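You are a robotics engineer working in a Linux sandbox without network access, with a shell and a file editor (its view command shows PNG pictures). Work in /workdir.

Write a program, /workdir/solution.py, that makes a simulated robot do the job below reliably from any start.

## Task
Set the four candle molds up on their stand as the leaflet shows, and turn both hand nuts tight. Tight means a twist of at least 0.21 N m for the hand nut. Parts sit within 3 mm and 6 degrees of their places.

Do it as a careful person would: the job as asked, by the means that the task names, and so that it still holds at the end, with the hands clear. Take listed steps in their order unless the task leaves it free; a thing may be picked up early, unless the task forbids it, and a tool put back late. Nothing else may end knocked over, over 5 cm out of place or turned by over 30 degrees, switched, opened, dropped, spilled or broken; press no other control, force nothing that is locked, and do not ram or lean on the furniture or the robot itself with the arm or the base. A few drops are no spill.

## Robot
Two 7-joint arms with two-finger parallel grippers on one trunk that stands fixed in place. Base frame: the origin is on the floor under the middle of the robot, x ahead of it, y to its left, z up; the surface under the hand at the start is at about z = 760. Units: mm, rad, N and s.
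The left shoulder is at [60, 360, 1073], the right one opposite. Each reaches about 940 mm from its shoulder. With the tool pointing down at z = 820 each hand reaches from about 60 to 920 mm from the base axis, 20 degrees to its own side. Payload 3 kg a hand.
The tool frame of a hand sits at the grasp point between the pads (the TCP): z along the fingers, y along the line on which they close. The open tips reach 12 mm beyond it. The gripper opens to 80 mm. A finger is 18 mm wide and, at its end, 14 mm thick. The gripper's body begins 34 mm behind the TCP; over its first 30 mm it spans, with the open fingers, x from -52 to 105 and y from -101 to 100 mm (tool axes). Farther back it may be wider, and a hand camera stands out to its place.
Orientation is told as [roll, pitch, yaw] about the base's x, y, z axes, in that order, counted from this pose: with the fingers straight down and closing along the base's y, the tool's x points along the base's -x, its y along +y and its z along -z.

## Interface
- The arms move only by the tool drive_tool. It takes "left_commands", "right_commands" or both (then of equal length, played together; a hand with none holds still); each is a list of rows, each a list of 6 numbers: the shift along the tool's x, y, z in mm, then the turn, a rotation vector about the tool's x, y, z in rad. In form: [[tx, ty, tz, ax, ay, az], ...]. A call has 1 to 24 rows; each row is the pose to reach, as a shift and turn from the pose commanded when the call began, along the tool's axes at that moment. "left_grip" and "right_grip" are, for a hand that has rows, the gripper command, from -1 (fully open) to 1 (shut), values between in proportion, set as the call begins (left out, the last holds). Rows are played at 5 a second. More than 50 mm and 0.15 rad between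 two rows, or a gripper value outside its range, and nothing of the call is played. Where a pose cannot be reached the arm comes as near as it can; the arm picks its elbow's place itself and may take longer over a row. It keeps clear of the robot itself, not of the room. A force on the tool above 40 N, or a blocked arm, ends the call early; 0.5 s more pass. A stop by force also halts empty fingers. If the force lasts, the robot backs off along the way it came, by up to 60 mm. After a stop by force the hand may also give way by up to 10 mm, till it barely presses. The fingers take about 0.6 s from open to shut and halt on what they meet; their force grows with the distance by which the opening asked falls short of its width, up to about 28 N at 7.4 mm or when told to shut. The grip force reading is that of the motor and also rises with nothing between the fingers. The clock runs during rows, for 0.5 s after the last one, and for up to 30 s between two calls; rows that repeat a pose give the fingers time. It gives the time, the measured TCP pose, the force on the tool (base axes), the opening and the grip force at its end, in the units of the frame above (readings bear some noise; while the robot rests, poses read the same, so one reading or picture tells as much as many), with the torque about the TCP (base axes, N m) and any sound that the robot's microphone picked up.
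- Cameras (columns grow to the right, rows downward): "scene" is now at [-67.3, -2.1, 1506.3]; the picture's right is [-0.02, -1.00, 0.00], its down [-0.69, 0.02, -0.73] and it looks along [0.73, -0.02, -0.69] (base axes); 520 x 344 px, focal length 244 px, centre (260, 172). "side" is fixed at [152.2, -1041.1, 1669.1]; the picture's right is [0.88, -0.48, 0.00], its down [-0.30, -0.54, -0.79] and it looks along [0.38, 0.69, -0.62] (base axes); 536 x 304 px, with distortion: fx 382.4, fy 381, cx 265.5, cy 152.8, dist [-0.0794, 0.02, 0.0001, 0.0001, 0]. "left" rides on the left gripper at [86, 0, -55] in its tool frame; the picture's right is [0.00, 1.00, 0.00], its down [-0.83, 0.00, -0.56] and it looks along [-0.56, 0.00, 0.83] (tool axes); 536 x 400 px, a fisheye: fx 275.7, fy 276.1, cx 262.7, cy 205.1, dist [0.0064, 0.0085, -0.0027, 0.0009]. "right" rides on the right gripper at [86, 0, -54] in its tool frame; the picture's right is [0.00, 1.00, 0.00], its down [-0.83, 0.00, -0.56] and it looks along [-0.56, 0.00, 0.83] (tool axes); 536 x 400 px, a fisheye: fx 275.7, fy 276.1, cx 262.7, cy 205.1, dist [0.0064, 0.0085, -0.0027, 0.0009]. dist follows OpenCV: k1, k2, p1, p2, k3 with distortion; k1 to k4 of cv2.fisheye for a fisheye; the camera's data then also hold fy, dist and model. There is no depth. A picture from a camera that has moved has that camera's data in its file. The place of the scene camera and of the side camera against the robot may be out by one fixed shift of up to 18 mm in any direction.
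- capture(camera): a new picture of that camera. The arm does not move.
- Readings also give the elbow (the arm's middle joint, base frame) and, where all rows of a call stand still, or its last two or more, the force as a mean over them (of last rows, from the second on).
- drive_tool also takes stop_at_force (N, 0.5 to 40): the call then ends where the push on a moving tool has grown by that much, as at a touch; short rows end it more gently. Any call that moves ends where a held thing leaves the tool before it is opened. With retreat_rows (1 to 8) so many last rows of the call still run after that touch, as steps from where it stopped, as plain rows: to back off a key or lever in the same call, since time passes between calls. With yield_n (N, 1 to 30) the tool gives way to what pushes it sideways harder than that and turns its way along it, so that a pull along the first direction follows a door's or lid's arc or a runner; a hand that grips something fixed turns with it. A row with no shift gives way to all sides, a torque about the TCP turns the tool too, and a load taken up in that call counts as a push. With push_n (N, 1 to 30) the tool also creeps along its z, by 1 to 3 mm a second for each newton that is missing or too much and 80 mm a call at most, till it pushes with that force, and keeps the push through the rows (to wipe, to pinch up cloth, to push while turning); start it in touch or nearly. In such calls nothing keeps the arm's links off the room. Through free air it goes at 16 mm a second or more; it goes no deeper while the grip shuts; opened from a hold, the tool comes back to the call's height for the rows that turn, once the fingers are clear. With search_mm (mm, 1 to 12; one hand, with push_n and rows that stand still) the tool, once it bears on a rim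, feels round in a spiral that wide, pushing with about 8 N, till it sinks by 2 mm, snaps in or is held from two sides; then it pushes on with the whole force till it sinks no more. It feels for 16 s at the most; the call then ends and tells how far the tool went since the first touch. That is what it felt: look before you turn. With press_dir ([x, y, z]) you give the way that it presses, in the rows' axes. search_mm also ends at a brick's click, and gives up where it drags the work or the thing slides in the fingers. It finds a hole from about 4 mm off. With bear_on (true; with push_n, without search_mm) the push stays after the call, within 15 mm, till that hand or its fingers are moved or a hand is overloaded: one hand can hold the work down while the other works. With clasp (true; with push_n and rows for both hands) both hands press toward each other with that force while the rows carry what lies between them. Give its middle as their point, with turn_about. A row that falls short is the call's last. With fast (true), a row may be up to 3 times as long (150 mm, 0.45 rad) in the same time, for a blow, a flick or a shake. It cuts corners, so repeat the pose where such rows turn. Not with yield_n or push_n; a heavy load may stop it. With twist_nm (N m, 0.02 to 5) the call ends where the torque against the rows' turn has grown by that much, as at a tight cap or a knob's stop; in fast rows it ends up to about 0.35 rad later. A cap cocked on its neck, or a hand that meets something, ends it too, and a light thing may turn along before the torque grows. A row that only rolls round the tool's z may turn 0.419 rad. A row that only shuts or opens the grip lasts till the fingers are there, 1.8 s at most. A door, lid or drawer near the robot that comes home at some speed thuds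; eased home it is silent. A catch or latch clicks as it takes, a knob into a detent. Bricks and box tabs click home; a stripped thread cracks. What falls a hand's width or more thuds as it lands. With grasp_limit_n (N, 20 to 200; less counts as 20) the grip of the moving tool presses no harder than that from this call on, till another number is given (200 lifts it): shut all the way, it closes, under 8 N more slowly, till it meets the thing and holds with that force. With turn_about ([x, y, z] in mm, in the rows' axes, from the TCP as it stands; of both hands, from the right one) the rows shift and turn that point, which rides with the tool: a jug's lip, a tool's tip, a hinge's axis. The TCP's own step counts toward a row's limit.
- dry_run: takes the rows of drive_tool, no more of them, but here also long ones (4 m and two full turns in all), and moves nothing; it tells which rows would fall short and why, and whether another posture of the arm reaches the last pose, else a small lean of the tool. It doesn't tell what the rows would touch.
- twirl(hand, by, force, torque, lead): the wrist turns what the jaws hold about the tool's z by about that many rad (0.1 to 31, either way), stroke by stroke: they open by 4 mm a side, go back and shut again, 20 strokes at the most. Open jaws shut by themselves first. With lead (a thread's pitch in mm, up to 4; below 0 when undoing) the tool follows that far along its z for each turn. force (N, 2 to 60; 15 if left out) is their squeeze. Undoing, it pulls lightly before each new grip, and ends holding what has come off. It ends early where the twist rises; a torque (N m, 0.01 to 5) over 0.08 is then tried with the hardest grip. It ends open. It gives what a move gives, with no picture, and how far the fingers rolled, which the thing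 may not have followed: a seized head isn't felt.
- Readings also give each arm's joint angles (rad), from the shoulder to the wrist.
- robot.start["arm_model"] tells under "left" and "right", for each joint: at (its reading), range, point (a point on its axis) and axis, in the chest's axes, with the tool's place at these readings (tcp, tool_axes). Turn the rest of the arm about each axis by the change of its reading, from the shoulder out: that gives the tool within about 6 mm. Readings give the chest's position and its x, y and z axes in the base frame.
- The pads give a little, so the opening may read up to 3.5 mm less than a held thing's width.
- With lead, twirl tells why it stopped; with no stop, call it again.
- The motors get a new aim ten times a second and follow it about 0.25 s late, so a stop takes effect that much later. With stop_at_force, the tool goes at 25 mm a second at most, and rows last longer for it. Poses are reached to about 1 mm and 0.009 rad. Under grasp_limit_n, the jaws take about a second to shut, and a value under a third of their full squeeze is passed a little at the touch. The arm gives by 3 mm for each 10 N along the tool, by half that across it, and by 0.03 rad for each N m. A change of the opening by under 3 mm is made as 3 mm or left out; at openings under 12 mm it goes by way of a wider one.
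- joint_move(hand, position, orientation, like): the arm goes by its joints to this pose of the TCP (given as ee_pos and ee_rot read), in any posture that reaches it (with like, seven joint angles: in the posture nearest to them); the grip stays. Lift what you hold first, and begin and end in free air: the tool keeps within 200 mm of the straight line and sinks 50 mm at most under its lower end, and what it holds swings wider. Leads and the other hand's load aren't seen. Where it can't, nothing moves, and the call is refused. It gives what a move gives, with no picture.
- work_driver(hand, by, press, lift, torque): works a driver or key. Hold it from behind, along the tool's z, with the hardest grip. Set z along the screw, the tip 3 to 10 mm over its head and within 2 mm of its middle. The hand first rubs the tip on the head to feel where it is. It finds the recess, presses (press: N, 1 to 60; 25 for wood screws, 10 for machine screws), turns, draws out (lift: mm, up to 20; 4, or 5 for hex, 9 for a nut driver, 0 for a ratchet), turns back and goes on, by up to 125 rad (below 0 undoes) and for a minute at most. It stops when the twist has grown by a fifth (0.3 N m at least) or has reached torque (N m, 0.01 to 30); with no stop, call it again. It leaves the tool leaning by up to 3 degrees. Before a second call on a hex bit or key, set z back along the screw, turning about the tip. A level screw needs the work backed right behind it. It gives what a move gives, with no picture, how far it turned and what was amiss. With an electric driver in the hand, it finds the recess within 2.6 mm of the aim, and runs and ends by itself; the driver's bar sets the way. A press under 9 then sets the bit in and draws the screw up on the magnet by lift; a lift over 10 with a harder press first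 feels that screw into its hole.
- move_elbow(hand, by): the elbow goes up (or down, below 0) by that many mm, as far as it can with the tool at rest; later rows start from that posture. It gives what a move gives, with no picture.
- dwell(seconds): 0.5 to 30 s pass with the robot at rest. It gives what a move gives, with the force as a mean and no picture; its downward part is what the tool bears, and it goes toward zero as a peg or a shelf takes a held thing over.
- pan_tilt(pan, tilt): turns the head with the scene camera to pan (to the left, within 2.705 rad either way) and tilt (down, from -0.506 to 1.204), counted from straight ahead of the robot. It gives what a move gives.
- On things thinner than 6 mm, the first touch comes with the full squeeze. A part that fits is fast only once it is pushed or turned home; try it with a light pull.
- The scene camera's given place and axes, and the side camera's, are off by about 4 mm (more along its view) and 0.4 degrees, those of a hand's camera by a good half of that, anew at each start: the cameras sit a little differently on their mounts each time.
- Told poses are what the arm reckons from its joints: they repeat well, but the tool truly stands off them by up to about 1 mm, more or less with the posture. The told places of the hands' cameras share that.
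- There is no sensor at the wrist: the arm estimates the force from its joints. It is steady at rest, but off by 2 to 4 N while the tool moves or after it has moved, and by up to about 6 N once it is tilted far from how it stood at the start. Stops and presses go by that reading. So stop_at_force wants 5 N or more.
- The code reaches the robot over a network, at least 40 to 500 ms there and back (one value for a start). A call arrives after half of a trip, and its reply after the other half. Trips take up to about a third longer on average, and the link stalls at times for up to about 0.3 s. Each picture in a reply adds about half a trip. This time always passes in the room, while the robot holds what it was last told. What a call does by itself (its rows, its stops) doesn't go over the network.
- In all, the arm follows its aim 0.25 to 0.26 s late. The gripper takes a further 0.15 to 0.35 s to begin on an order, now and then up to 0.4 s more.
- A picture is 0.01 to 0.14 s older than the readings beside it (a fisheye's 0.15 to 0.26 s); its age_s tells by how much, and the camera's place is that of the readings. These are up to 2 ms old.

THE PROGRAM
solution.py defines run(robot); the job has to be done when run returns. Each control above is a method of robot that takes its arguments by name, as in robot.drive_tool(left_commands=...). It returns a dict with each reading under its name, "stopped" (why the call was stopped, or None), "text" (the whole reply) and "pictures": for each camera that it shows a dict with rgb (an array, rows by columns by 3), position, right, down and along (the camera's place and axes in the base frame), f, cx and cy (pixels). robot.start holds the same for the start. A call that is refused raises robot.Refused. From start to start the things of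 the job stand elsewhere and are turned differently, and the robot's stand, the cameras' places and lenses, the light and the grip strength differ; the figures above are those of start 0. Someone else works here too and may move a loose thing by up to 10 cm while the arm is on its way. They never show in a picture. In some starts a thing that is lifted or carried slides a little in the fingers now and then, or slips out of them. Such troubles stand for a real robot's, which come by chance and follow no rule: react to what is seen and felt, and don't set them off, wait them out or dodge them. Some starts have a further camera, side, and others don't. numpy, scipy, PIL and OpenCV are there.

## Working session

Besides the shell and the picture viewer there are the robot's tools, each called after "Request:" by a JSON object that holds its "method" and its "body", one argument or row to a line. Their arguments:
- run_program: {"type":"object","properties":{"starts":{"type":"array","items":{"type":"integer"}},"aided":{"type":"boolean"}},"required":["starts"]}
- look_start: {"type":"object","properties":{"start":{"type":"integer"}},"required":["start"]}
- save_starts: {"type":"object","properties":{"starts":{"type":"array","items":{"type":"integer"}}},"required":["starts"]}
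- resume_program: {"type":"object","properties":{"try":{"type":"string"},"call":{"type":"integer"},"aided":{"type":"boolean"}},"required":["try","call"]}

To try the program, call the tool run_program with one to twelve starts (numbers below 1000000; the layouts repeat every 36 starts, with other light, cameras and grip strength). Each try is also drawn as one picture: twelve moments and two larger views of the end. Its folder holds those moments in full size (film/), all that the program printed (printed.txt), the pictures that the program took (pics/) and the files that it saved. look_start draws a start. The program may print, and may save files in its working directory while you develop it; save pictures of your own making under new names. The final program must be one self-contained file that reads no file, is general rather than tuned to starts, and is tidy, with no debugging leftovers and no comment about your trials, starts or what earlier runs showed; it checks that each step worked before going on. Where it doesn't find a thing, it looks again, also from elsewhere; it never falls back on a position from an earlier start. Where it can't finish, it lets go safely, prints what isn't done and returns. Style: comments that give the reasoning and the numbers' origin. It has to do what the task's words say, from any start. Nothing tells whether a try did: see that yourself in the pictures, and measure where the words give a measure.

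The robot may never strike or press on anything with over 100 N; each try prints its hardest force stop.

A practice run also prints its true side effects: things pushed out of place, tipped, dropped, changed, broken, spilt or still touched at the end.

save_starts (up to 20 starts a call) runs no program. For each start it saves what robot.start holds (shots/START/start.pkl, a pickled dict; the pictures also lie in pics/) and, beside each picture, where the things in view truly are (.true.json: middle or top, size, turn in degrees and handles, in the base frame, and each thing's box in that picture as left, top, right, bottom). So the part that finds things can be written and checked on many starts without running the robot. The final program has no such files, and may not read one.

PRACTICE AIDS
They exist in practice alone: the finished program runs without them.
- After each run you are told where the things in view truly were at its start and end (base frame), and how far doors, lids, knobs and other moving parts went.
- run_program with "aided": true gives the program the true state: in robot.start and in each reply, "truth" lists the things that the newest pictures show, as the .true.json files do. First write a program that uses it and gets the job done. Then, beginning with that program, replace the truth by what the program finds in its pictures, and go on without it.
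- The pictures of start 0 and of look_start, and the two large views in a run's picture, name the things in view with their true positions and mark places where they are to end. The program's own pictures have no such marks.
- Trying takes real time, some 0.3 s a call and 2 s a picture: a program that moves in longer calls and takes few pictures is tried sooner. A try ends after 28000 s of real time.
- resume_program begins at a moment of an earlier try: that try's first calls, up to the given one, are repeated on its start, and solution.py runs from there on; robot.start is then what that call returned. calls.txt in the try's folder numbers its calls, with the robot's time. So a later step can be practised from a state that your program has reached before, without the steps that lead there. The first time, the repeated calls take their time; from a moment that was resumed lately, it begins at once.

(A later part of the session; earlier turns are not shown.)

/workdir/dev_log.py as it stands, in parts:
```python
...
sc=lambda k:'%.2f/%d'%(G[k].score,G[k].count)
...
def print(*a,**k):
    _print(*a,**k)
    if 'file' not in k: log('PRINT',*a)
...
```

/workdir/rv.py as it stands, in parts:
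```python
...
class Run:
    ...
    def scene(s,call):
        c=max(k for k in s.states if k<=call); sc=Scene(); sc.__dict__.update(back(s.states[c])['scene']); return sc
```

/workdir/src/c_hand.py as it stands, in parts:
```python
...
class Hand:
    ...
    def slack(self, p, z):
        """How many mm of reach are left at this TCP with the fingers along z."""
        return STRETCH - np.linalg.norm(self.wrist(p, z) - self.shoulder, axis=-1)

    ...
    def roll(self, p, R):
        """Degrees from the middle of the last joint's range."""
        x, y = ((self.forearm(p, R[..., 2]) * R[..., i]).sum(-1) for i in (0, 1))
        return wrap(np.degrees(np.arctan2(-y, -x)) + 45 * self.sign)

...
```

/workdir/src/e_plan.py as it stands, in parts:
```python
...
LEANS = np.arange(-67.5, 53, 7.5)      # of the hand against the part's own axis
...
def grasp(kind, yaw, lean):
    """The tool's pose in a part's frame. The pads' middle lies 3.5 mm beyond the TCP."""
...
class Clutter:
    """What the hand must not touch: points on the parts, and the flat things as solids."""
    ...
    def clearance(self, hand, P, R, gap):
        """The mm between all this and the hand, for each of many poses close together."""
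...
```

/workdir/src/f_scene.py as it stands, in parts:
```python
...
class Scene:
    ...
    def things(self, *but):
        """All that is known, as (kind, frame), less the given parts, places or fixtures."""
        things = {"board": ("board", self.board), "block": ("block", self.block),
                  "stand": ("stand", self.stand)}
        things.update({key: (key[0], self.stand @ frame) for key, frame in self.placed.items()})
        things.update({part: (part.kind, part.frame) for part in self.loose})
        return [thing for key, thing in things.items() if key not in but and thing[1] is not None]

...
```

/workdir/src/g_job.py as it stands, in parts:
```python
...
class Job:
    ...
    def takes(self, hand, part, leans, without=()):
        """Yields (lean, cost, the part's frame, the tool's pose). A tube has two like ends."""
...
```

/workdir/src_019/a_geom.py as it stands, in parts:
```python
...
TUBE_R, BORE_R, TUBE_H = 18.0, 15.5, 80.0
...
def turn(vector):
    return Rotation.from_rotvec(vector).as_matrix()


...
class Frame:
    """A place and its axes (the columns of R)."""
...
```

Request:
{"method": "run_program", "body": {
  "starts": [143,134,114,129,133,136,142,137,139,131,117,119],
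  "aided": true
}}

```text
start 143: the program ran to its end; ended at 1238 s after 405 calls; force stops 0; side effects: none; picture: runs/021_start143/film.png
truly, at the start (base frame, mm): mold plug middle [738.0, 6.0, 784.0], turned -78.0 degrees; wick pin middle [860.0, -423.0, 837.0], turned -90.0 degrees; mold tube middle [745.0, 195.0, 778.0], turned 179.0 degrees; mold plug middle [780.0, 76.0, 784.0], turned -165.0 degrees; wick pin middle [858.0, -478.0, 837.0], turned -90.0 degrees; mold tube middle [874.0, 28.0, 812.0], turned 45.0 degrees; mold plug middle [578.0, -57.0, 784.0], turned -153.0 degrees; wick pin middle [812.0, -423.0, 837.0], turned -90.0 degrees; mold tube middle [869.0, 86.0, 812.0], turned -7.0 degrees; mold plug middle [567.0, 73.0, 781.0], turned -128.0 degrees; wick pin middle [811.0, -478.0, 837.0], turned -90.0 degrees; mold tube middle [811.0, 137.0, 812.0], turned 176.0 degrees; clamp bar middle [670.0, -210.0, 789.0], turned -90.0 degrees; hand nut middle [637.0, -449.0, 780.0], turned 39.0 degrees; hand nut middle [661.0, -552.0, 780.0], turned -151.0 degrees
truly, at the end (base frame, mm): mold plug middle [800.0, -242.0, 804.0], turned 172.0 degrees; wick pin middle [802.0, -116.0, 857.0], turned -115.0 degrees; mold tube middle [800.0, -114.0, 846.0], turned -94.0 degrees; mold plug middle [798.0, -307.0, 804.0], turned 125.0 degrees; wick pin middle [800.0, -305.0, 857.0], turned -164.0 degrees; mold tube middle [800.0, -242.0, 846.0], turned 15.0 degrees; mold plug middle [800.0, -179.0, 804.0], turned -169.0 degrees; wick pin middle [801.0, -181.0, 857.0], turned -73.0 degrees; mold tube middle [799.0, -307.0, 846.0], turned -143.0 degrees; mold plug middle [800.0, -114.0, 804.0], turned 94.0 degrees; wick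 pin middle [800.0, -240.0, 857.0], turned -72.0 degrees; mold tube middle [800.0, -179.0, 846.0], turned 156.0 degrees; clamp bar middle [798.0, -210.0, 891.0], turned -90.0 degrees; hand nut middle [798.0, -351.0, 904.0], turned 88.0 degrees; hand nut middle [800.0, -71.0, 904.0], turned -125.0 degrees; teal t-shirt middle [691.0, 439.0, 791.0], its own corners (two of the hem, then the upper outer ends) [[659.0, 428.0, 769.0], [685.0, 421.0, 761.0], [749.0, 353.0, 761.0], [664.0, 539.0, 762.0]], the middle of its top edge [735.0, 456.0, 762.0], 21% lying open
truly, parts that move: top right desk drawer slides from 0 (shut) to 297 (open) mm: 0 at the start, 0 to 0 on the way, 0 at the end
Done.

start 134: the program ran to its end; ended at 1511 s after 528 calls; force stops 0; side effects: none; picture: runs/021_start134/film.png
truly, at the start (base frame, mm): mold plug middle [714.0, 121.0, 784.0], turned 96.0 degrees; wick pin middle [860.0, -373.0, 837.0], turned -90.0 degrees; mold tube middle [714.0, 187.0, 812.0], turned -150.0 degrees; mold plug middle [872.0, 120.0, 784.0], turned 41.0 degrees; wick pin middle [858.0, -428.0, 837.0], turned -90.0 degrees; mold tube middle [870.0, 181.0, 812.0], turned -7.0 degrees; mold plug middle [610.0, 182.0, 784.0], turned 49.0 degrees; wick pin middle [812.0, -373.0, 837.0], turned -90.0 degrees; mold tube middle [880.0, 40.0, 812.0], turned 11.0 degrees; mold plug middle [590.0, -45.0, 784.0], turned -108.0 degrees; wick pin middle [811.0, -428.0, 837.0], turned -90.0 degrees; mold tube middle [799.0, 194.0, 812.0], turned -47.0 degrees; clamp bar middle [670.0, -160.0, 789.0], turned -90.0 degrees; hand nut middle [624.0, -369.0, 780.0], turned -114.0 degrees; hand nut middle [712.0, -469.0, 780.0], turned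 -23.0 degrees; blue project board middle [740.0, -160.0, 780.0], turned -90.0 degrees
truly, at the end (base frame, mm): mold plug middle [799.0, -256.0, 804.0], turned -9.0 degrees; wick pin middle [798.0, -65.0, 857.0], turned -93.0 degrees; mold tube middle [800.0, -191.0, 846.0], turned 178.0 degrees; mold plug middle [798.0, -63.0, 804.0], turned -117.0 degrees; wick pin middle [799.0, -130.0, 857.0], turned -100.0 degrees; mold tube middle [799.0, -256.0, 846.0], turned -146.0 degrees; mold plug middle [798.0, -128.0, 804.0], turned -48.0 degrees; wick pin middle [802.0, -191.0, 857.0], turned -72.0 degrees; mold tube middle [798.0, -63.0, 846.0], turned 103.0 degrees; mold plug middle [800.0, -191.0, 804.0], turned -86.0 degrees; wick pin middle [801.0, -255.0, 857.0], turned -69.0 degrees; mold tube middle [799.0, -128.0, 846.0], turned -50.0 degrees; clamp bar middle [798.0, -160.0, 891.0], turned -89.0 degrees; hand nut middle [796.0, -20.0, 905.0], turned 173.0 degrees; hand nut middle [800.0, -300.0, 904.0], turned -98.0 degrees; teal t-shirt middle [691.0, 489.0, 791.0], its own corners (two of the hem, then the upper outer ends) [[659.0, 478.0, 769.0], [685.0, 471.0, 761.0], [749.0, 403.0, 761.0], [664.0, 589.0, 762.0]], the middle of its top edge [735.0, 506.0, 762.0], 21% lying open
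Looking again: a plug is not where it was seen
Looking again: the right arm did not get to its goal: stopped in row 4 (right hand): the held thing left the tool; the commanded pose is now the measured one
Looking again: the tube is not in the fingers (opening 0.0)
Done.

start 114: the program ran to its end; ended at 1205 s after 413 calls; force stops 0; side effects: none; picture: runs/021_start114/film.png
truly, at the start (base frame, mm): mold plug middle [724.0, 196.0, 784.0], turned 113.0 degrees; wick pin middle [860.0, -373.0, 837.0], turned -90.0 degrees; mold tube middle [848.0, 199.0, 812.0], turned 18.0 degrees; mold plug middle [728.0, 76.0, 784.0], turned 141.0 degrees; wick pin middle [858.0, -428.0, 837.0], turned -90.0 degrees; mold tube middle [851.0, 139.0, 812.0], turned -10.0 degrees; mold plug middle [580.0, -35.0, 784.0], turned -112.0 degrees; wick pin middle [812.0, -373.0, 837.0], turned -90.0 degrees; mold tube middle [827.0, 63.0, 812.0], turned -149.0 degrees; mold plug middle [621.0, 95.0, 784.0], turned -22.0 degrees; wick pin middle [811.0, -428.0, 837.0], turned -90.0 degrees; mold tube middle [795.0, 130.0, 812.0], turned -90.0 degrees; clamp bar middle [670.0, -160.0, 789.0], turned -90.0 degrees; hand nut middle [740.0, -357.0, 780.0], turned -47.0 degrees; hand nut middle [650.0, -542.0, 775.0], turned 174.0 degrees; blue project board middle [740.0, -160.0, 780.0], turned -90.0 degrees
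truly, at the end (base frame, mm): mold plug middle [796.0, -64.0, 804.0], turned 154.0 degrees; wick pin middle [794.0, -63.0, 857.0], turned -88.0 degrees; mold tube middle [798.0, -258.0, 846.0], turned 168.0 degrees; mold plug middle [797.0, -258.0, 804.0], turned 92.0 degrees; wick pin middle [797.0, -126.0, 857.0], turned -96.0 degrees; mold tube middle [796.0, -65.0, 846.0], turned 141.0 degrees; mold plug middle [797.0, -193.0, 804.0], turned -131.0 degrees; wick pin middle [798.0, -191.0, 857.0], turned -71.0 degrees; mold tube middle [797.0, -193.0, 846.0], turned -129.0 degrees; mold plug middle [797.0, -128.0, 804.0], turned -42.0 degrees; wick pin middle [798.0, -256.0, 857.0], turned -59.0 degrees; mold tube middle [797.0, -129.0, 846.0], turned -109.0 degrees; clamp bar middle [797.0, -159.0, 891.0], turned -90.0 degrees; hand nut middle [797.0, -300.0, 904.0], turned -26.0 degrees; hand nut middle [795.0, -20.0, 904.0], turned 54.0 degrees; teal t-shirt middle [691.0, 489.0, 791.0], its own corners (two of the hem, then the upper outer ends) [[659.0, 478.0, 769.0], [685.0, 471.0, 761.0], [749.0, 403.0, 761.0], [664.0, 589.0, 762.0]], the middle of its top edge [735.0, 506.0, 762.0], 21% lying open
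truly, parts that move: top right desk drawer slides from 0 (shut) to 297 (open) mm: 0 at the start, 0 to 0 on the way, 0 at the end
Done.

start 129: the program ran to its end; ended at 1223 s after 442 calls; force stops 0; side effects: none; picture: runs/021_start129/film.png
truly, at the start (base frame, mm): mold plug middle [698.0, 67.0, 784.0], turned 51.0 degrees; wick pin middle [860.0, -373.0, 837.0], turned -90.0 degrees; mold tube middle [865.0, 55.0, 812.0], turned -90.0 degrees; mold plug middle [720.0, 130.0, 784.0], turned -90.0 degrees; wick pin middle [858.0, -428.0, 837.0], turned -90.0 degrees; mold tube middle [870.0, 175.0, 812.0], turned -1.0 degrees; mold plug middle [609.0, 60.0, 784.0], turned -23.0 degrees; wick pin middle [812.0, -373.0, 837.0], turned -90.0 degrees; mold tube middle [769.0, 39.0, 812.0], turned 7.0 degrees; mold plug middle [732.0, 214.0, 781.0], turned -166.0 degrees; wick pin middle [811.0, -428.0, 837.0], turned -90.0 degrees; mold tube middle [804.0, 174.0, 812.0], turned -37.0 degrees; clamp bar middle [670.0, -160.0, 789.0], turned -90.0 degrees; hand nut middle [672.0, -387.0, 780.0], turned -118.0 degrees; hand nut middle [642.0, -498.0, 780.0], turned 126.0 degrees; blue project board middle [740.0, -160.0, 780.0], turned -90.0 degrees
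truly, at the end (base frame, mm): mold plug middle [800.0, -256.0, 804.0], turned -9.0 degrees; wick pin middle [797.0, -66.0, 857.0], turned -88.0 degrees; mold tube middle [796.0, -63.0, 846.0], turned 10.0 degrees; mold plug middle [798.0, -128.0, 804.0], turned -157.0 degrees; wick pin middle [798.0, -130.0, 857.0], turned -99.0 degrees; mold tube middle [799.0, -192.0, 846.0], turned 59.0 degrees; mold plug middle [799.0, -191.0, 804.0], turned -42.0 degrees; wick pin middle [800.0, -189.0, 857.0], turned -70.0 degrees; mold tube middle [800.0, -256.0, 846.0], turned 118.0 degrees; mold plug middle [796.0, -64.0, 804.0], turned 116.0 degrees; wick pin middle [801.0, -254.0, 857.0], turned -49.0 degrees; mold tube middle [798.0, -129.0, 846.0], turned -37.0 degrees; clamp bar middle [797.0, -160.0, 891.0], turned -89.0 degrees; hand nut middle [800.0, -300.0, 904.0], turned 180.0 degrees; hand nut middle [797.0, -20.0, 904.0], turned -99.0 degrees; teal t-shirt middle [691.0, 489.0, 791.0], its own corners (two of the hem, then the upper outer ends) [[659.0, 478.0, 769.0], [685.0, 471.0, 761.0], [749.0, 403.0, 761.0], [664.0, 589.0, 762.0]], the middle of its top edge [735.0, 506.0, 762.0], 21% lying open
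Looking again: a plug is not where it was seen
Done.

start 133: the program ran to its end; ended at 1222 s after 401 calls; force stops 0; side effects: none; picture: runs/021_start133/film.png
truly, at the start (base frame, mm): mold plug middle [720.0, 155.0, 784.0], turned -90.0 degrees; wick pin middle [860.0, -273.0, 837.0], turned -90.0 degrees; mold tube middle [877.0, 218.0, 812.0], turned 79.0 degrees; mold plug middle [720.0, 230.0, 784.0], turned -90.0 degrees; wick pin middle [858.0, -328.0, 837.0], turned -90.0 degrees; mold tube middle [783.0, 194.0, 812.0], turned -24.0 degrees; mold plug middle [650.0, 193.0, 784.0], turned -105.0 degrees; wick pin middle [812.0, -273.0, 837.0], turned -90.0 degrees; mold tube middle [707.0, 303.0, 812.0], turned 67.0 degrees; mold plug middle [565.0, 230.0, 780.0], turned 172.0 degrees; wick pin middle [811.0, -328.0, 837.0], turned -90.0 degrees; mold tube middle [800.0, 266.0, 812.0], turned -175.0 degrees; clamp bar middle [670.0, -60.0, 789.0], turned -90.0 degrees; hand nut middle [733.0, -255.0, 780.0], turned -47.0 degrees; hand nut middle [703.0, -383.0, 780.0], turned 72.0 degrees; teal t-shirt middle [691.0, 589.0, 791.0], its own corners (two of the hem, then the upper outer ends) [[659.0, 578.0, 769.0], [685.0, 571.0, 761.0], [749.0, 503.0, 761.0], [664.0, 689.0, 762.0]], the middle of its top edge [735.0, 606.0, 762.0], 21% lying open
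truly, at the end (base frame, mm): mold plug middle [800.0, -93.0, 804.0], turned -150.0 degrees; wick pin middle [801.0, 33.0, 857.0], turned -41.0 degrees; mold tube middle [798.0, -156.0, 846.0], turned 130.0 degrees; mold plug middle [798.0, -156.0, 804.0], turned -179.0 degrees; wick pin middle [800.0, -91.0, 857.0], turned -78.0 degrees; mold tube middle [801.0, 36.0, 846.0], turned -175.0 degrees; mold plug middle [801.0, 36.0, 804.0], turned -125.0 degrees; wick pin middle [798.0, -154.0, 857.0], turned -65.0 degrees; mold tube middle [801.0, -29.0, 846.0], turned -53.0 degrees; mold plug middle [800.0, -29.0, 804.0], turned -3.0 degrees; wick pin middle [801.0, -27.0, 857.0], turned -11.0 degrees; mold tube middle [800.0, -94.0, 846.0], turned -77.0 degrees; clamp bar middle [798.0, -59.0, 891.0], turned -90.0 degrees; hand nut middle [799.0, 80.0, 904.0], turned -49.0 degrees; hand nut middle [798.0, -200.0, 904.0], turned 66.0 degrees; teal t-shirt middle [691.0, 589.0, 791.0], its own corners (two of the hem, then the upper outer ends) [[659.0, 578.0, 769.0], [685.0, 571.0, 761.0], [749.0, 503.0, 761.0], [664.0, 689.0, 762.0]], the middle of its top edge [735.0, 606.0, 762.0], 21% lying open
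Done.

start 136: the program ran to its end; ended at 1149 s after 379 calls; force stops 0; side effects: none; picture: runs/021_start136/film.png
truly, at the start (base frame, mm): mold plug middle [730.0, 204.0, 784.0], turned 156.0 degrees; wick pin middle [860.0, -373.0, 837.0], turned -90.0 degrees; mold tube middle [741.0, 72.0, 812.0], turned 112.0 degrees; mold plug middle [720.0, 130.0, 784.0], turned -90.0 degrees; wick pin middle [858.0, -428.0, 837.0], turned -90.0 degrees; mold tube middle [857.0, 120.0, 812.0], turned -36.0 degrees; mold plug middle [586.0, -95.0, 784.0], turned -169.0 degrees; wick pin middle [812.0, -373.0, 837.0], turned -90.0 degrees; mold tube middle [862.0, 193.0, 812.0], turned 157.0 degrees; mold plug middle [592.0, 36.0, 784.0], turned -38.0 degrees; wick pin middle [811.0, -428.0, 837.0], turned -90.0 degrees; mold tube middle [833.0, 56.0, 812.0], turned 93.0 degrees; clamp bar middle [670.0, -160.0, 789.0], turned -90.0 degrees; hand nut middle [731.0, -358.0, 780.0], turned 118.0 degrees; hand nut middle [684.0, -535.0, 774.0], turned -171.0 degrees; blue project board middle [740.0, -160.0, 780.0], turned -90.0 degrees
truly, at the end (base frame, mm): mold plug middle [796.0, -63.0, 804.0], turned 175.0 degrees; wick pin middle [797.0, -65.0, 857.0], turned -85.0 degrees; mold tube middle [799.0, -255.0, 846.0], turned -138.0 degrees; mold plug middle [799.0, -255.0, 804.0], turned -130.0 degrees; wick pin middle [796.0, -129.0, 857.0], turned -93.0 degrees; mold tube middle [796.0, -63.0, 846.0], turned 53.0 degrees; mold plug middle [797.0, -127.0, 804.0], turned -147.0 degrees; wick pin middle [798.0, -190.0, 857.0], turned -69.0 degrees; mold tube middle [797.0, -127.0, 846.0], turned -132.0 degrees; mold plug middle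 [799.0, -192.0, 804.0], turned -58.0 degrees; wick pin middle [799.0, -254.0, 857.0], turned -52.0 degrees; mold tube middle [799.0, -192.0, 846.0], turned 114.0 degrees; clamp bar middle [798.0, -160.0, 891.0], turned -89.0 degrees; hand nut middle [799.0, -300.0, 904.0], turned 104.0 degrees; hand nut middle [795.0, -20.0, 904.0], turned -26.0 degrees; teal t-shirt middle [691.0, 489.0, 791.0], its own corners (two of the hem, then the upper outer ends) [[659.0, 478.0, 769.0], [685.0, 472.0, 761.0], [749.0, 403.0, 761.0], [664.0, 589.0, 762.0]], the middle of its top edge [734.0, 506.0, 762.0], 21% lying open
truly, parts that move: top right desk drawer slides from 0 (shut) to 297 (open) mm: 0 at the start, 0 to 0 on the way, 0 at the end
Done.

start 142: the program ran to its end; ended at 1438 s after 468 calls; force stops 0; side effects: none; picture: runs/021_start142/film.png
truly, at the start (base frame, mm): mold plug middle [715.0, 193.0, 784.0], turned 175.0 degrees; wick pin middle [860.0, -323.0, 837.0], turned -90.0 degrees; mold tube middle [750.0, 248.0, 812.0], turned 179.0 degrees; mold plug middle [865.0, 163.0, 784.0], turned -53.0 degrees; wick pin middle [858.0, -378.0, 837.0], turned -90.0 degrees; mold tube middle [789.0, 112.0, 812.0], turned -137.0 degrees; mold plug middle [597.0, 112.0, 784.0], turned 135.0 degrees; wick pin middle [812.0, -323.0, 837.0], turned -90.0 degrees; mold tube middle [824.0, 243.0, 812.0], turned 62.0 degrees; mold plug middle [619.0, 249.0, 784.0], turned -93.0 degrees; wick pin middle [811.0, -378.0, 837.0], turned -90.0 degrees; mold tube middle [795.0, 180.0, 812.0], turned -90.0 degrees; clamp bar middle [670.0, -110.0, 789.0], turned -90.0 degrees; hand nut middle [764.0, -326.0, 780.0], turned 105.0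 degrees; hand nut middle [688.0, -484.0, 775.0], turned -149.0 degrees; blue project board middle [740.0, -110.0, 780.0], turned -90.0 degrees
truly, at the end (base frame, mm): mold plug middle [801.0, -80.0, 804.0], turned -115.0 degrees; wick pin middle [803.0, -19.0, 857.0], turned -49.0 degrees; mold tube middle [803.0, -17.0, 846.0], turned -3.0 degrees; mold plug middle [802.0, -16.0, 804.0], turned -61.0 degrees; wick pin middle [802.0, -82.0, 857.0], turned -61.0 degrees; mold tube middle [799.0, -142.0, 846.0], turned -100.0 degrees; mold plug middle [799.0, -143.0, 804.0], turned 104.0 degrees; wick pin middle [800.0, -205.0, 857.0], turned -74.0 degrees; mold tube middle [801.0, -80.0, 846.0], turned -7.0 degrees; mold plug middle [799.0, -207.0, 804.0], turned -176.0 degrees; wick pin middle [800.0, -145.0, 857.0], turned -65.0 degrees; mold tube middle [800.0, -207.0, 846.0], turned -1.0 degrees; clamp bar middle [799.0, -111.0, 891.0], turned 89.0 degrees; hand nut middle [801.0, 28.0, 904.0], turned -152.0 degrees; hand nut middle [797.0, -252.0, 904.0], turned -145.0 degrees; teal t-shirt middle [691.0, 539.0, 791.0], its own corners (two of the hem, then the upper outer ends) [[659.0, 528.0, 769.0], [685.0, 521.0, 761.0], [749.0, 453.0, 761.0], [664.0, 639.0, 762.0]], the middle of its top edge [735.0, 556.0, 762.0], 21% lying open
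truly, parts that move: top right desk drawer slides from 0 (shut) to 297 (open) mm: 0 at the start, 0 to 0 on the way, 0 at the end
Looking again: the nut is not in the fingers (opening 0.0)
Done.

start 137: the program ran to its end; ended at 1326 s after 576 calls; force stops 0; side effects: none; picture: runs/021_start137/film.png
truly, at the start (base frame, mm): mold plug middle [743.0, 213.0, 781.0], turned 10.0 degrees; wick pin middle [860.0, -373.0, 837.0], turned -90.0 degrees; mold tube middle [865.0, 55.0, 812.0], turned -90.0 degrees; mold plug middle [720.0, 130.0, 784.0], turned -90.0 degrees; wick pin middle [858.0, -428.0, 837.0], turned -90.0 degrees; mold tube middle [839.0, 185.0, 812.0], turned -72.0 degrees; mold plug middle [578.0, 85.0, 784.0], turned -172.0 degrees; wick pin middle [812.0, -373.0, 837.0], turned -90.0 degrees; mold tube middle [782.0, 41.0, 812.0], turned -177.0 degrees; mold plug middle [642.0, 189.0, 784.0], turned 161.0 degrees; wick pin middle [811.0, -428.0, 837.0], turned -90.0 degrees; mold tube middle [795.0, 130.0, 812.0], turned -90.0 degrees; clamp bar middle [670.0, -160.0, 789.0], turned -90.0 degrees; hand nut middle [708.0, -399.0, 780.0], turned 125.0 degrees; hand nut middle [666.0, -502.0, 780.0], turned -33.0 degrees; blue project board middle [740.0, -160.0, 780.0], turned -90.0 degrees
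truly, at the end (base frame, mm): mold plug middle [801.0, -65.0, 804.0], turned -65.0 degrees; wick pin middle [800.0, -63.0, 857.0], turned -90.0 degrees; mold tube middle [860.0, 75.0, 790.0], turned -88.0 degrees; mold plug middle [801.0, -256.0, 804.0], turned -130.0 degrees; wick pin middle [802.0, -127.0, 857.0], turned -101.0 degrees; mold tube middle [801.0, -192.0, 846.0], turned 23.0 degrees; mold plug middle [800.0, -193.0, 804.0], turned -88.0 degrees; wick pin middle [798.0, -192.0, 857.0], turned -58.0 degrees; mold tube middle [801.0, -257.0, 846.0], turned -77.0 degrees; mold plug middle [800.0, -128.0, 804.0], turned 48.0 degrees; wick pin middle [803.0, -255.0, 857.0], turned -61.0 degrees; mold tube middle [801.0, -128.0, 846.0], turned 179.0 degrees; clamp bar middle [670.0, -160.0, 789.0], turned -90.0 degrees; hand nut middle [708.0, -399.0, 780.0], turned 125.0 degrees; hand nut middle [666.0, -502.0, 780.0], turned -33.0 degrees; teal t-shirt middle [691.0, 489.0, 791.0], its own corners (two of the hem, then the upper outer ends) [[659.0, 478.0, 769.0], [685.0, 471.0, 761.0], [749.0, 403.0, 761.0], [664.0, 589.0, 762.0]], the middle of its top edge [735.0, 506.0, 762.0], 21% lying open
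Looking again: a plug is not where it was seen
Looking again: the tube is not seen in its place
Looking again: the tube is not seen in its place
Looking again: the left arm did not get to its goal: stopped in row 14 (left hand): the held thing left the tool; the commanded pose is now the measured one
Looking again: no tube was found that a hand can take to the stand
Looking again: no tube was found that a hand can take to the stand
Looking again: no tube was found that a hand can take to the stand
Not done: 1 tube(s) not in place, 1 bar(s) not in place, 2 nut(s) not in place, the nuts not tight

start 139: the program ran to its end; ended at 1306 s after 486 calls; force stops 0; side effects: none; picture: runs/021_start139/film.png
truly, at the start (base frame, mm): mold plug middle [743.0, 35.0, 784.0], turned 85.0 degrees; wick pin middle [860.0, -373.0, 837.0], turned -90.0 degrees; mold tube middle [761.0, 191.0, 812.0], turned 152.0 degrees; mold plug middle [710.0, 93.0, 784.0], turned 9.0 degrees; wick pin middle [858.0, -428.0, 837.0], turned -90.0 degrees; mold tube middle [776.0, 120.0, 812.0], turned -170.0 degrees; mold plug middle [565.0, -35.0, 781.0], turned -22.0 degrees; wick pin middle [812.0, -373.0, 837.0], turned -90.0 degrees; mold tube middle [866.0, 107.0, 812.0], turned -19.0 degrees; mold plug middle [588.0, 201.0, 784.0], turned 60.0 degrees; wick pin middle [811.0, -428.0, 837.0], turned -90.0 degrees; mold tube middle [837.0, 184.0, 812.0], turned 2.0 degrees; clamp bar middle [670.0, -160.0, 789.0], turned -90.0 degrees; hand nut middle [605.0, -427.0, 780.0], turned 49.0 degrees; hand nut middle [694.0, -488.0, 780.0], turned -60.0 degrees; blue project board middle [740.0, -160.0, 780.0], turned -90.0 degrees
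truly, at the end (base frame, mm): mold plug middle [799.0, -127.0, 804.0], turned 45.0 degrees; wick pin middle [798.0, -65.0, 857.0], turned -91.0 degrees; mold tube middle [799.0, -191.0, 846.0], turned 123.0 degrees; mold plug middle [799.0, -191.0, 804.0], turned -76.0 degrees; wick pin middle [799.0, -130.0, 857.0], turned -103.0 degrees; mold tube middle [799.0, -128.0, 846.0], turned 170.0 degrees; mold plug middle [799.0, -63.0, 804.0], turned -157.0 degrees; wick pin middle [800.0, -189.0, 857.0], turned -71.0 degrees; mold tube middle [799.0, -63.0, 846.0], turned 99.0 degrees; mold plug middle [800.0, -256.0, 804.0], turned -21.0 degrees; wick pin middle [799.0, -254.0, 857.0], turned -57.0 degrees; mold tube middle [800.0, -256.0, 846.0], turned 154.0 degrees; clamp bar middle [798.0, -160.0, 891.0], turned -90.0 degrees; hand nut middle [799.0, -300.0, 904.0], turned 51.0 degrees; hand nut middle [797.0, -20.0, 904.0], turned 108.0 degrees; teal t-shirt middle [691.0, 489.0, 791.0], its own corners (two of the hem, then the upper outer ends) [[659.0, 478.0, 769.0], [685.0, 471.0, 761.0], [749.0, 403.0, 761.0], [664.0, 589.0, 762.0]], the middle of its top edge [735.0, 506.0, 762.0], 21% lying open
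Looking again: the left arm did not get to its goal: stopped in row 14 (left hand): the held thing left the tool; the commanded pose is now the measured one
Looking again: the right arm did not get to its goal: stopped in row 5 (right hand): the held thing left the tool; the commanded pose is now the measured one
Done.

start 131: the program ran to its end; ended at 1102 s after 408 calls; force stops 0; side effects: none; picture: runs/021_start131/film.png
truly, at the start (base frame, mm): mold plug middle [830.0, 202.0, 784.0], turned -84.0 degrees; wick pin middle [860.0, -373.0, 837.0], turned -90.0 degrees; mold tube middle [865.0, 55.0, 812.0], turned -90.0 degrees; mold plug middle [720.0, 130.0, 784.0], turned -90.0 degrees; wick pin middle [858.0, -428.0, 837.0], turned -90.0 degrees; mold tube middle [865.0, 130.0, 812.0], turned -90.0 degrees; mold plug middle [601.0, 195.0, 784.0], turned -134.0 degrees; wick pin middle [812.0, -373.0, 837.0], turned -90.0 degrees; mold tube middle [805.0, 136.0, 812.0], turned -29.0 degrees; mold plug middle [565.0, 28.0, 780.0], turned -127.0 degrees; wick pin middle [811.0, -428.0, 837.0], turned -90.0 degrees; mold tube middle [695.0, 198.0, 812.0], turned -55.0 degrees; clamp bar middle [670.0, -160.0, 789.0], turned -90.0 degrees; hand nut middle [614.0, -421.0, 780.0], turned 118.0 degrees; hand nut middle [659.0, -517.0, 780.0], turned 42.0 degrees; teal t-shirt middle [691.0, 489.0, 791.0], its own corners (two of the hem, then the upper outer ends) [[659.0, 478.0, 769.0], [685.0, 471.0, 761.0], [749.0, 403.0, 761.0], [664.0, 589.0, 762.0]], the middle of its top edge [735.0, 506.0, 762.0], 21% lying open
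truly, at the end (base frame, mm): mold plug middle [800.0, -63.0, 804.0], turned 25.0 degrees; wick pin middle [801.0, -65.0, 857.0], turned -119.0 degrees; mold tube middle [801.0, -192.0, 846.0], turned -19.0 degrees; mold plug middle [800.0, -256.0, 804.0], turned 164.0 degrees; wick pin middle [801.0, -125.0, 857.0], turned -103.0 degrees; mold tube middle [800.0, -63.0, 846.0], turned 10.0 degrees; mold plug middle [800.0, -127.0, 804.0], turned 126.0 degrees; wick pin middle [801.0, -190.0, 857.0], turned -69.0 degrees; mold tube middle [800.0, -127.0, 846.0], turned -50.0 degrees; mold plug middle [800.0, -192.0, 804.0], turned 105.0 degrees; wick pin middle [801.0, -253.0, 857.0], turned -57.0 degrees; mold tube middle [800.0, -256.0, 846.0], turned -5.0 degrees; clamp bar middle [799.0, -160.0, 891.0], turned -90.0 degrees; hand nut middle [800.0, -300.0, 904.0], turned 117.0 degrees; hand nut middle [799.0, -20.0, 904.0], turned -152.0 degrees; teal t-shirt middle [691.0, 489.0, 791.0], its own corners (two of the hem, then the upper outer ends) [[659.0, 478.0, 769.0], [685.0, 471.0, 761.0], [749.0, 403.0, 761.0], [664.0, 589.0, 762.0]], the middle of its top edge [735.0, 506.0, 762.0], 21% lying open
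truly, parts that move: top right desk drawer slides from 0 (shut) to 297 (open) mm: 0 at the start, 0 to 0 on the way, 0 at the end
Done.

start 117: the program ran to its end; ended at 1123 s after 407 calls; force stops 0; side effects: none; picture: runs/021_start117/film.png
truly, at the start (base frame, mm): mold plug middle [720.0, 105.0, 784.0], turned -90.0 degrees; wick pin middle [860.0, -323.0, 837.0], turned -90.0 degrees; mold tube middle [865.0, 105.0, 812.0], turned -90.0 degrees; mold plug middle [720.0, 180.0, 784.0], turned -90.0 degrees; wick pin middle [858.0, -378.0, 837.0], turned -90.0 degrees; mold tube middle [863.0, 223.0, 812.0], turned -143.0 degrees; mold plug middle [665.0, 151.0, 784.0], turned 93.0 degrees; wick pin middle [812.0, -323.0, 837.0], turned -90.0 degrees; mold tube middle [795.0, 105.0, 812.0], turned -90.0 degrees; mold plug middle [597.0, 201.0, 784.0], turned 28.0 degrees; wick pin middle [811.0, -378.0, 837.0], turned -90.0 degrees; mold tube middle [780.0, 168.0, 812.0], turned 57.0 degrees; clamp bar middle [670.0, -110.0, 789.0], turned -90.0 degrees; hand nut middle [581.0, -150.0, 780.0], turned 11.0 degrees; hand nut middle [700.0, -395.0, 780.0], turned -90.0 degrees
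truly, at the end (base frame, mm): mold plug middle [800.0, -77.0, 805.0], turned -130.0 degrees; wick pin middle [798.0, -14.0, 857.0], turned -52.0 degrees; mold tube middle [800.0, -206.0, 846.0], turned 117.0 degrees; mold plug middle [800.0, -12.0, 804.0], turned -61.0 degrees; wick pin middle [798.0, -79.0, 857.0], turned -66.0 degrees; mold tube middle [800.0, -12.0, 846.0], turned 157.0 degrees; mold plug middle [800.0, -142.0, 804.0], turned 33.0 degrees; wick pin middle [797.0, -142.0, 857.0], turned -76.0 degrees; mold tube middle [800.0, -142.0, 846.0], turned -80.0 degrees; mold plug middle [800.0, -205.0, 804.0], turned -102.0 degrees; wick pin middle [797.0, -206.0, 857.0], turned -60.0 degrees; mold tube middle [800.0, -78.0, 846.0], turned -13.0 degrees; clamp bar middle [799.0, -110.0, 891.0], turned -90.0 degrees; hand nut middle [800.0, 30.0, 905.0], turned 61.0 degrees; hand nut middle [799.0, -250.0, 904.0], turned -170.0 degrees; teal t-shirt middle [691.0, 539.0, 791.0], its own corners (two of the hem, then the upper outer ends) [[659.0, 528.0, 769.0], [685.0, 521.0, 761.0], [749.0, 453.0, 761.0], [664.0, 639.0, 762.0]], the middle of its top edge [735.0, 556.0, 762.0], 21% lying open
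Looking again: the left arm did not get to its goal: stopped in row 24 (left hand): the held thing left the tool; the commanded pose is now the measured one
Done.

start 119: the program ran to its end; ended at 1262 s after 459 calls; force stops 0; side effects: none; picture: runs/021_start119/film.png
truly, at the start (base frame, mm): mold plug middle [720.0, 105.0, 784.0], turned -90.0 degrees; wick pin middle [860.0, -323.0, 837.0], turned -90.0 degrees; mold tube middle [869.0, 250.0, 812.0], turned 113.0 degrees; mold plug middle [720.0, 169.0, 784.0], turned 105.0 degrees; wick pin middle [858.0, -378.0, 837.0], turned -90.0 degrees; mold tube middle [777.0, 122.0, 812.0], turned -86.0 degrees; mold plug middle [576.0, 120.0, 784.0], turned -154.0 degrees; wick pin middle [812.0, -323.0, 837.0], turned -90.0 degrees; mold tube middle [728.0, 243.0, 812.0], turned 6.0 degrees; mold plug middle [607.0, -32.0, 784.0], turned -77.0 degrees; wick pin middle [811.0, -378.0, 837.0], turned -90.0 degrees; mold tube middle [832.0, 163.0, 812.0], turned 11.0 degrees; clamp bar middle [670.0, -110.0, 789.0], turned -90.0 degrees; hand nut middle [665.0, -342.0, 780.0], turned -90.0 degrees; hand nut middle [698.0, -417.0, 780.0], turned 71.0 degrees
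truly, at the end (base frame, mm): mold plug middle [801.0, -78.0, 804.0], turned -152.0 degrees; wick pin middle [803.0, -14.0, 857.0], turned -48.0 degrees; mold tube middle [800.0, -204.0, 846.0], turned -157.0 degrees; mold plug middle [801.0, -14.0, 804.0], turned 124.0 degrees; wick pin middle [803.0, -79.0, 857.0], turned -56.0 degrees; mold tube middle [801.0, -141.0, 846.0], turned -101.0 degrees; mold plug middle [800.0, -141.0, 804.0], turned 175.0 degrees; wick pin middle [799.0, -203.0, 857.0], turned -69.0 degrees; mold tube middle [801.0, -78.0, 846.0], turned -113.0 degrees; mold plug middle [799.0, -205.0, 804.0], turned -9.0 degrees; wick pin middle [800.0, -139.0, 857.0], turned -64.0 degrees; mold tube middle [801.0, -14.0, 846.0], turned -69.0 degrees; clamp bar middle [800.0, -109.0, 891.0], turned -91.0 degrees; hand nut middle [801.0, 30.0, 904.0], turned 116.0 degrees; hand nut middle [798.0, -250.0, 904.0], turned 45.0 degrees; teal t-shirt middle [691.0, 539.0, 791.0], its own corners (two of the hem, then the upper outer ends) [[659.0, 528.0, 769.0], [685.0, 521.0, 761.0], [749.0, 453.0, 761.0], [664.0, 639.0, 762.0]], the middle of its top edge [735.0, 556.0, 762.0], 21% lying open
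Looking again: the nut is not in the fingers (opening 0.0)
Done.
```

```bash
cd /workdir && grep -n "MOVE tube" runs/021_start137/log.txt | head -1; awk '/MOVE tube/{f=1} f' runs/021_start137/log.txt | grep -v "   stand\|stuck?" | cut -c1-210 | awk '/not seen in its place/&&!g{g=1;for(i=1;i<=12;i++)print b[(NR+i-1)%12]} {b[NR%12]=$0} g' | head -100
```

```text
121:[225 501s] MOVE tube right [781.9  41.4 813. ] -> -96.0 cost 6.7 yaw 170->-90 lean -22
[289 651s]    follow tube [647.6 136.7 773. ] 0.86/129 err [-0.4  0.7  1. ] tilt 0.0/0
[291 653s]    follow tube [647.5 136.7 773.2] 0.81/129 err [-0.5  0.7  1.2] tilt 0.0/0
[292 657s]    feel 10 False off [ 0.3 -0.3 -0.1] gap 47.8 
[293 657s]    follow tube [647.4 136.8 773. ] 0.88/129 err [-0.6  0.8  1. ] tilt 0.0/0
[297 665s]    load [-0.5  0.  81.9] 0.38/117 [ 801.  -189.3  937.9] err [-0.2  1.5  0.9] tilt 0.3/0
[297 665s]    placed plug -32.0 True [0.5 0.5 0.2] 1.00/59 err [-1.4  1.2  1.1] tilt 0.0/0
[300 674s]    feel 8 False off [-0.  -0.5 -0.1] gap 35.6 
[301 674s]    placed plug -32.0 True [-0.1 -0.2 -0. ] 1.00/17 err [-1.8  0.3  0.7] tilt 0.0/0
[302 677s]    feel 6 True off [-0.   0.8 10.5] gap 35.6 stopped in row 6 (right hand): the force on the tool changed
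[303 678s]    feel 12 True off [1.3 0.3 9.5] gap 35.5 stopped in row 4 (right hand): the force on the tool changed
[305 681s]    feel 18 True off [1.6 1.3 9.4] gap 35.6 
[308 684s]    placed tube -32.0 False [1.9 1.5 2.5] 0.57/117 
[308 684s] PRINT Looking again: the tube is not seen in its place
[335 735s]    placed tube 96.0 False [-0.8 -1.2 -0.3] 0.32/325 
[335 735s]    placed tube -32.0 False [3.1 2.8 1.9] 0.85/330 
[343 765s]  inspect tube [920.4  13.6 781.7] 102 False 0.45/207
[352 789s]  inspect tube [912.1 311.3 784.6] 78 False 0.13/330
[362 816s]  inspect tube [ 676.3 -148.4  792.2] 86 False 0.47/184
[362 816s] SURVEY board [ 739.3 -158.7  759.6] block [ 833.9 -401.2  772.8] tube(864,55,813|0) bar(669,-158,790|0) nut(707,-397,780|0) nut(665,-500,780|0) tube(801,-188,848|2) missing {}
[362 816s] MOVE tube right [ 801.  -188.9  848.1] -> -32.0 cost 11.5 yaw 50->60 lean -0
[366 831s]    follow tube [ 799.8 -190.1  808.4] 0.94/117 err [-1.1  1.1  1.4] tilt 2.3/2
[368 834s]    follow tube [ 799.9 -190.1  808.2] 0.99/117 err [-1.   1.1  1.1] tilt 2.3/2
[369 837s]    feel 10 False off [ 0.5  0.2 -0.2] gap 47.6 
[370 837s]    follow tube [ 799.9 -190.2  808.6] 0.98/118 err [-1.   0.9  1.6] tilt 2.2/2
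[374 844s]    load [ 0.1 -0.1 81.1] 0.35/120 [ 797.7 -190.7  937.9] err [-0.5  1.3  0.9] tilt 0.3/1
[374 844s]    placed plug -32.0 True [-0.7 -1.2 -0.5] 0.68/59 err [ -1.5 -63.6   0. ] tilt 0.0/0
[377 853s]    feel 8 False off [ 0.5 -0.9  0.1] gap 35.9 
[378 853s]    placed plug -32.0 True [-0.1 -0.  -0. ] 0.60/15 err [ -0.9   4.4 -16.5] tilt 0.0/2
[379 855s]    feel 6 True off [0.2 0.4 6.8] gap 35.9 stopped in row 6 (right hand): the force on the tool changed
[380 857s]    feel 12 True off [ 1.2  0.5 11. ] gap 35.9 stopped in row 4 (right hand): the force on the tool changed
[382 860s]    feel 18 True off [ 1.5  1.5 11.5] gap 35.9 
[385 863s]    placed tube -32.0 False [2.  1.8 1.8] 0.79/116 
[385 863s] PRINT Looking again: the tube is not seen in its place
[412 913s]    placed tube 96.0 False [-1.  -0.9 -0.3] 0.28/350 
[412 913s]    placed tube -32.0 False [2.4 2.1 1.5] 0.85/338 
[420 945s]  inspect tube [920.5  12.1 781.5] 92 False 0.36/206
[429 969s]  inspect tube [915.  317.1 780.9] 77 False 0.16/330
[429 969s] SURVEY board [ 739.3 -158.7  759.6] block [ 833.9 -401.2  772.8] tube(864,55,812|0) bar(669,-158,790|0) nut(707,-397,780|0) nut(665,-500,780|0) tube(800,-189,847|1) missing {}
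[429 969s] MOVE tube right [ 801.  -189.4  847.6] -> -32.0 cost 14.5 yaw 60->60 lean 0
[434 990s]    follow tube [ 800.7 -190.7  807.8] 0.95/117 err [-0.9  1.5  0.7] tilt 1.7/2
[436 992s]    follow tube [ 800.7 -190.6  807.8] 0.96/115 err [-0.8  1.5  0.8] tilt 1.7/2
[437 996s]    feel 10 False off [-0.5  0.3 -0. ] gap 47.9 
[438 996s]    follow tube [ 800.7 -190.5  807.4] 0.99/125 err [-0.8  1.6  0.4] tilt 1.8/2
[442 1002s]    load [-0.7 -0.1 81.7] 0.39/121 [ 798.9 -190.6  937.7] err [-0.2  1.5  0.7] tilt 0.1/1
[442 1002s]    placed plug -32.0 True [-0.7 -1.2 -0.5] 0.69/59 err [ -1.5 -63.7  -0.1] tilt 0.0/0
[445 1011s]    feel 8 False off [ 0.6 -0.3  0.1] gap 35.9 
[446 1011s]    placed plug -32.0 True [-0.1 -0.3  0. ] 0.94/16 err [ -0.8   2.2 -17.5] tilt 0.0/2
[447 1014s]    feel 6 True off [0.4 0.3 6. ] gap 35.9 stopped in row 6 (right hand): the force on the tool changed
[448 1015s]    feel 12 True off [ 0.5  0.4 11.4] gap 35.9 stopped in row 4 (right hand): the force on the tool changed
[449 1017s]    feel 18 True off [ 1.6  0.9 12. ] gap 35.9 stopped in row 5 (right hand): the force on the tool changed
[452 1020s]    placed tube -32.0 True [1.2 0.7 1.2] 0.88/117 err [-0.6  2.2  1.2] tilt 0.0/1
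[452 1020s] MOVE tube left [864.5  55.2 813. ] -> [664.7 105.  852.8] cost 11.6 yaw -170->-80 lean -22
[456 1032s]    follow tube [864.8  55.6 773.2] 0.87/140 err [-0.2  0.6  1.2] tilt 0.0/0
[458 1035s]    follow tube [864.9  55.5 773.4] 0.87/133 err [-0.1  0.5  1.4] tilt 0.0/0
[459 1038s]    feel 10 False off [ 0.2 -0.1 -0.6] gap 47.9 
[460 1038s]    follow tube [864.9  55.5 773.4] 0.82/128 err [-0.1  0.5  1.4] tilt 0.0/0
[463 1046s]   stop drive_tool stopped in row 14 (left hand): the held thing left the tool; the commanded pose is now the measured one []
[463 1046s]   SOUND heard: thud
[463 1046s]   SOUND stopped in row 14 (left hand): the held thing left the tool; the commanded pose is now the measured one
[463 1046s]   STUCK from [863.6  55.3 884.7] yaw -170 z [ 38.   7. -92.] roll -97 slack 4 at [ 770.6   79.8 1018.6] yaw -130 z [ 25.  29. -92.] roll -53 slack 47 goals ['[ 863.6   55.3 1004.7] yaw -170 z [ 38. 
[463 1046s] PRINT Looking again: the left arm did not get to its goal: stopped in row 14 (left hand): the held thing left the tool; the commanded pose is now the measured one
[491 1100s]    placed tube 96.0 False [-1.1 -1.  -0.1] 0.27/328 
[500 1132s]  inspect tube [859.2  75.2 792.2] 88 False 0.71/324
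[500 1132s] SURVEY board [ 739.3 -158.7  759.6] block [ 833.9 -401.2  772.8] bar(669,-158,789|0) nut(707,-397,780|0) nut(665,-500,780|0) tube(859,75,791|88) missing {}
[500 1132s] PRINT Looking again: no tube was found that a hand can take to the stand
[528 1191s]    placed tube 96.0 False [-0.8 -1.  -0.2] 0.30/325 
[537 1224s]  inspect tube [859.3  75.3 792. ] 89 False 0.72/324
[537 1224s] SURVEY board [ 739.3 -158.7  759.6] block [ 833.9 -401.2  772.8] bar(669,-158,789|0) nut(707,-397,780|0) nut(665,-500,780|0) tube(859,75,791|89) missing {}
[537 1224s] PRINT Looking again: no tube was found that a hand can take to the stand
[565 1282s]    placed tube 96.0 False [-1.  -0.9 -0.3] 0.29/324 
[574 1315s]  inspect tube [859.2  75.3 792.5] 89 False 0.72/323
[574 1315s] SURVEY board [ 739.3 -158.7  759.6] block [ 833.9 -401.2  772.8] bar(670,-158,790|0) nut(665,-500,780|0) nut(707,-397,781|0) tube(859,75,791|88) missing {}
[574 1315s] PRINT Looking again: no tube was found that a hand can take to the stand
[576 1326s] PRINT Not done: 1 tube(s) not in place, 1 bar(s) not in place, 2 nut(s) not in place, the nuts not tight
[576 1326s] END cpu 199 elbow 360.2 [('pin', -96.0), ('pin', -32.0), ('pin', 32.0), ('pin', 96.0), ('plug', -96.0), ('plug', -32.0), ('plug', 32.0), ('plug', 96.0), ('tube', -96.0), ('tube', -32.0), ('tube', 32
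```

```bash
cd /workdir && cat > t33.py <<'E'
from rv import *
import t8
j=Job(t8.Rob); j.scene=sc=Run(sys.argv[1]).scene(int(sys.argv[2])); j.right.fence=sc.board.p[1]+375; j.left.wall=sc.board.p[1]+700
p=[p for p in sc.loose if p.kind=='tube'][0]; print(p.frame.p,p.frame.R[:,2]*100,'board',sc.board.p,'stand',sc.stand.p)
for h in (j.right,j.left):
    for lean,cost,fr,pose in j.takes(h,p,LEANS): print(h.side,lean,'%.0f'%cost,pose.p,pose.R[:,2]*100)
cl=Clutter(sc.things(p))
for fr in (p.frame,p.frame@Frame(TUBE_H*Z,turn(np.pi*X))):
  for lean in (-67.5,-60,-52.5,45,52.5):
    poses=[fr@grasp('tube',y,lean) for y in range(0,360,10)]; q=min(poses,key=lambda f:f.R[2,2])
    for h in (j.right,j.left):
        print(h.side,lean,q.p,q.R[:,2]*100,'slack %.0f %.0f'%(h.slack(q.p,q.R[:,2]),h.slack(q.p+120*Z,q.R[:,2])),'roll %.0f'%h.roll(q.p,q.R),'clear %.1f'%cl.clearance(h,q.p[None],q.R[None],48)[0])
E
python3 t33.py 021_start137 500; for d in runs/021*; do echo -n "${d:14} "; awk '/MOVE/{k=$4} /feel (6|12|18)/&&k=="tube"{gsub(/\[ */,"[");n=split($0,a,"off ");split(a[2],b,"]");m=split(b[1],c," ");printf "%s:%s ",$4,c[m]}END{print ""}' $d/log.txt; done
```

```text
[899.7  76.4 790.9] [-100.    -2.4    1.9] board [ 739.3 -158.7  759.6] stand [ 798.9 -158.6  772.5]
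right -67.5 [820.4  74.5 795.6] [ 36.5   0.9 -93.1] slack -22 -13 roll -79 clear -14.8
left -67.5 [820.4  74.5 795.6] [ 36.5   0.9 -93.1] slack 44 54 roll 77 clear -14.8
right -60 [820.   74.5 795.4] [ 48.3   1.2 -87.5] slack -7 5 roll -83 clear -14.8
left -60 [820.   74.5 795.4] [ 48.3   1.2 -87.5] slack 58 72 roll 85 clear -14.8
right -52.5 [819.6  74.5 795.1] [ 59.3   1.5 -80.5] slack 4 19 roll -93 clear -11.8
left -52.5 [819.6  74.5 795.1] [ 59.3   1.5 -80.5] slack 69 87 roll 101 clear -11.8
right 45 [819.3  74.5 794.8] [ 69.3   1.7 -72. ] slack 12 31 roll 74 clear -11.0
left 45 [819.3  74.5 794.8] [ 69.3   1.7 -72. ] slack 76 99 roll -53 clear -11.0
right 52.5 [819.6  74.5 795.1] [ 59.3   1.5 -80.5] slack 4 19 roll 87 clear -11.8
left 52.5 [819.6  74.5 795.1] [ 59.3   1.5 -80.5] slack 69 87 roll -79 clear -11.8
right -67.5 [899.1  76.4 794.1] [-40.   -0.9 -91.6] slack -227 -228 roll 110 clear -34.4
left -67.5 [899.1  76.4 794.1] [-40.   -0.9 -91.6] slack -171 -172 roll -116 clear -34.4
right -60 [899.5  76.4 793.9] [-51.6  -1.2 -85.6] slack -254 -254 roll 110 clear -46.3
left -60 [899.5  76.4 793.9] [-51.6  -1.2 -85.6] slack -199 -199 roll -115 clear -46.3
right -52.5 [899.9  76.4 793.6] [-62.3  -1.5 -78.2] slack -281 -280 roll 109 clear -45.4
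left -52.5 [899.9  76.4 793.6] [-62.3  -1.5 -78.2] slack -227 -226 roll -115 clear -45.4
right 45 [900.2  76.4 793.3] [-72.   -1.7 -69.4] slack -307 -305 roll -73 clear -74.2
left 45 [900.2  76.4 793.3] [-72.   -1.7 -69.4] slack -254 -252 roll 66 clear -48.0
right 52.5 [899.9  76.4 793.6] [-62.3  -1.5 -78.2] slack -281 -280 roll -71 clear -45.4
left 52.5 [899.9  76.4 793.6] [-62.3  -1.5 -78.2] slack -227 -226 roll 65 clear -45.4
114 6:4.8 12:11.9 6:5.2 12:11.9 18:11.9 6:11.6 12:9.5 18:10.1 6:5.3 12:11.9 18:11.8 
117 6:5.4 12:11.6 18:12.1 6:10.4 12:7.8 18:11.8 6:9.1 12:10.3 18:10.1 6:5.1 12:11.3 
119 6:11. 12:9.9 18:10. 6:10.1 12:8.9 18:10.1 6:7.7 12:9.5 18:11.9 6:10.8 12:8.1 18:10.4 
129 6:5.1 12:11.8 18:12.1 6:9.9 12:8.2 18:11.1 6:4.7 6:9.9 12:10.4 18:9.7 
131 6:4.7 6:7.5 12:9.7 18:11.9 6:8.3 12:9.8 18:10.8 6:4.6 
133 6:8.7 12:10.4 18:9.7 6:9.4 12:9.5 18:9.7 6:5.3 12:11.5 18:11.7 6:5.5 12:11.9 18:10.9 
134 6:7.6 12:11.8 18:11.9 6:4.1 6:9.6 12:7.8 18:11.3 6:10.8 12:9. 18:10. 
136 6:4.8 12:11.9 6:4.2 6:10.1 12:8.3 18:10.4 6:5. 12:10.6 
137 6:5.3 12:12. 18:11.4 6:5.2 12:11.9 18:11.7 6:10.5 12:9.5 18:9.4 6:6.8 12:11. 18:11.5 6:6. 12:11.4 18:12. 
139 6:4.8 12:11.7 6:4.4 6:8.8 12:9.9 18:9.5 6:9.2 12:9. 18:11.4 
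142 6:4.8 12:11.6 6:8.9 12:10.7 18:9.9 6:9.6 12:9.5 18:9.6 6:7.7 12:9.4 18:11. 
143 6:4.3 6:8.7 12:9.8 18:9.7 6:7. 12:10.3 18:11.3 6:5. 12:11.9 18:11.8 
```

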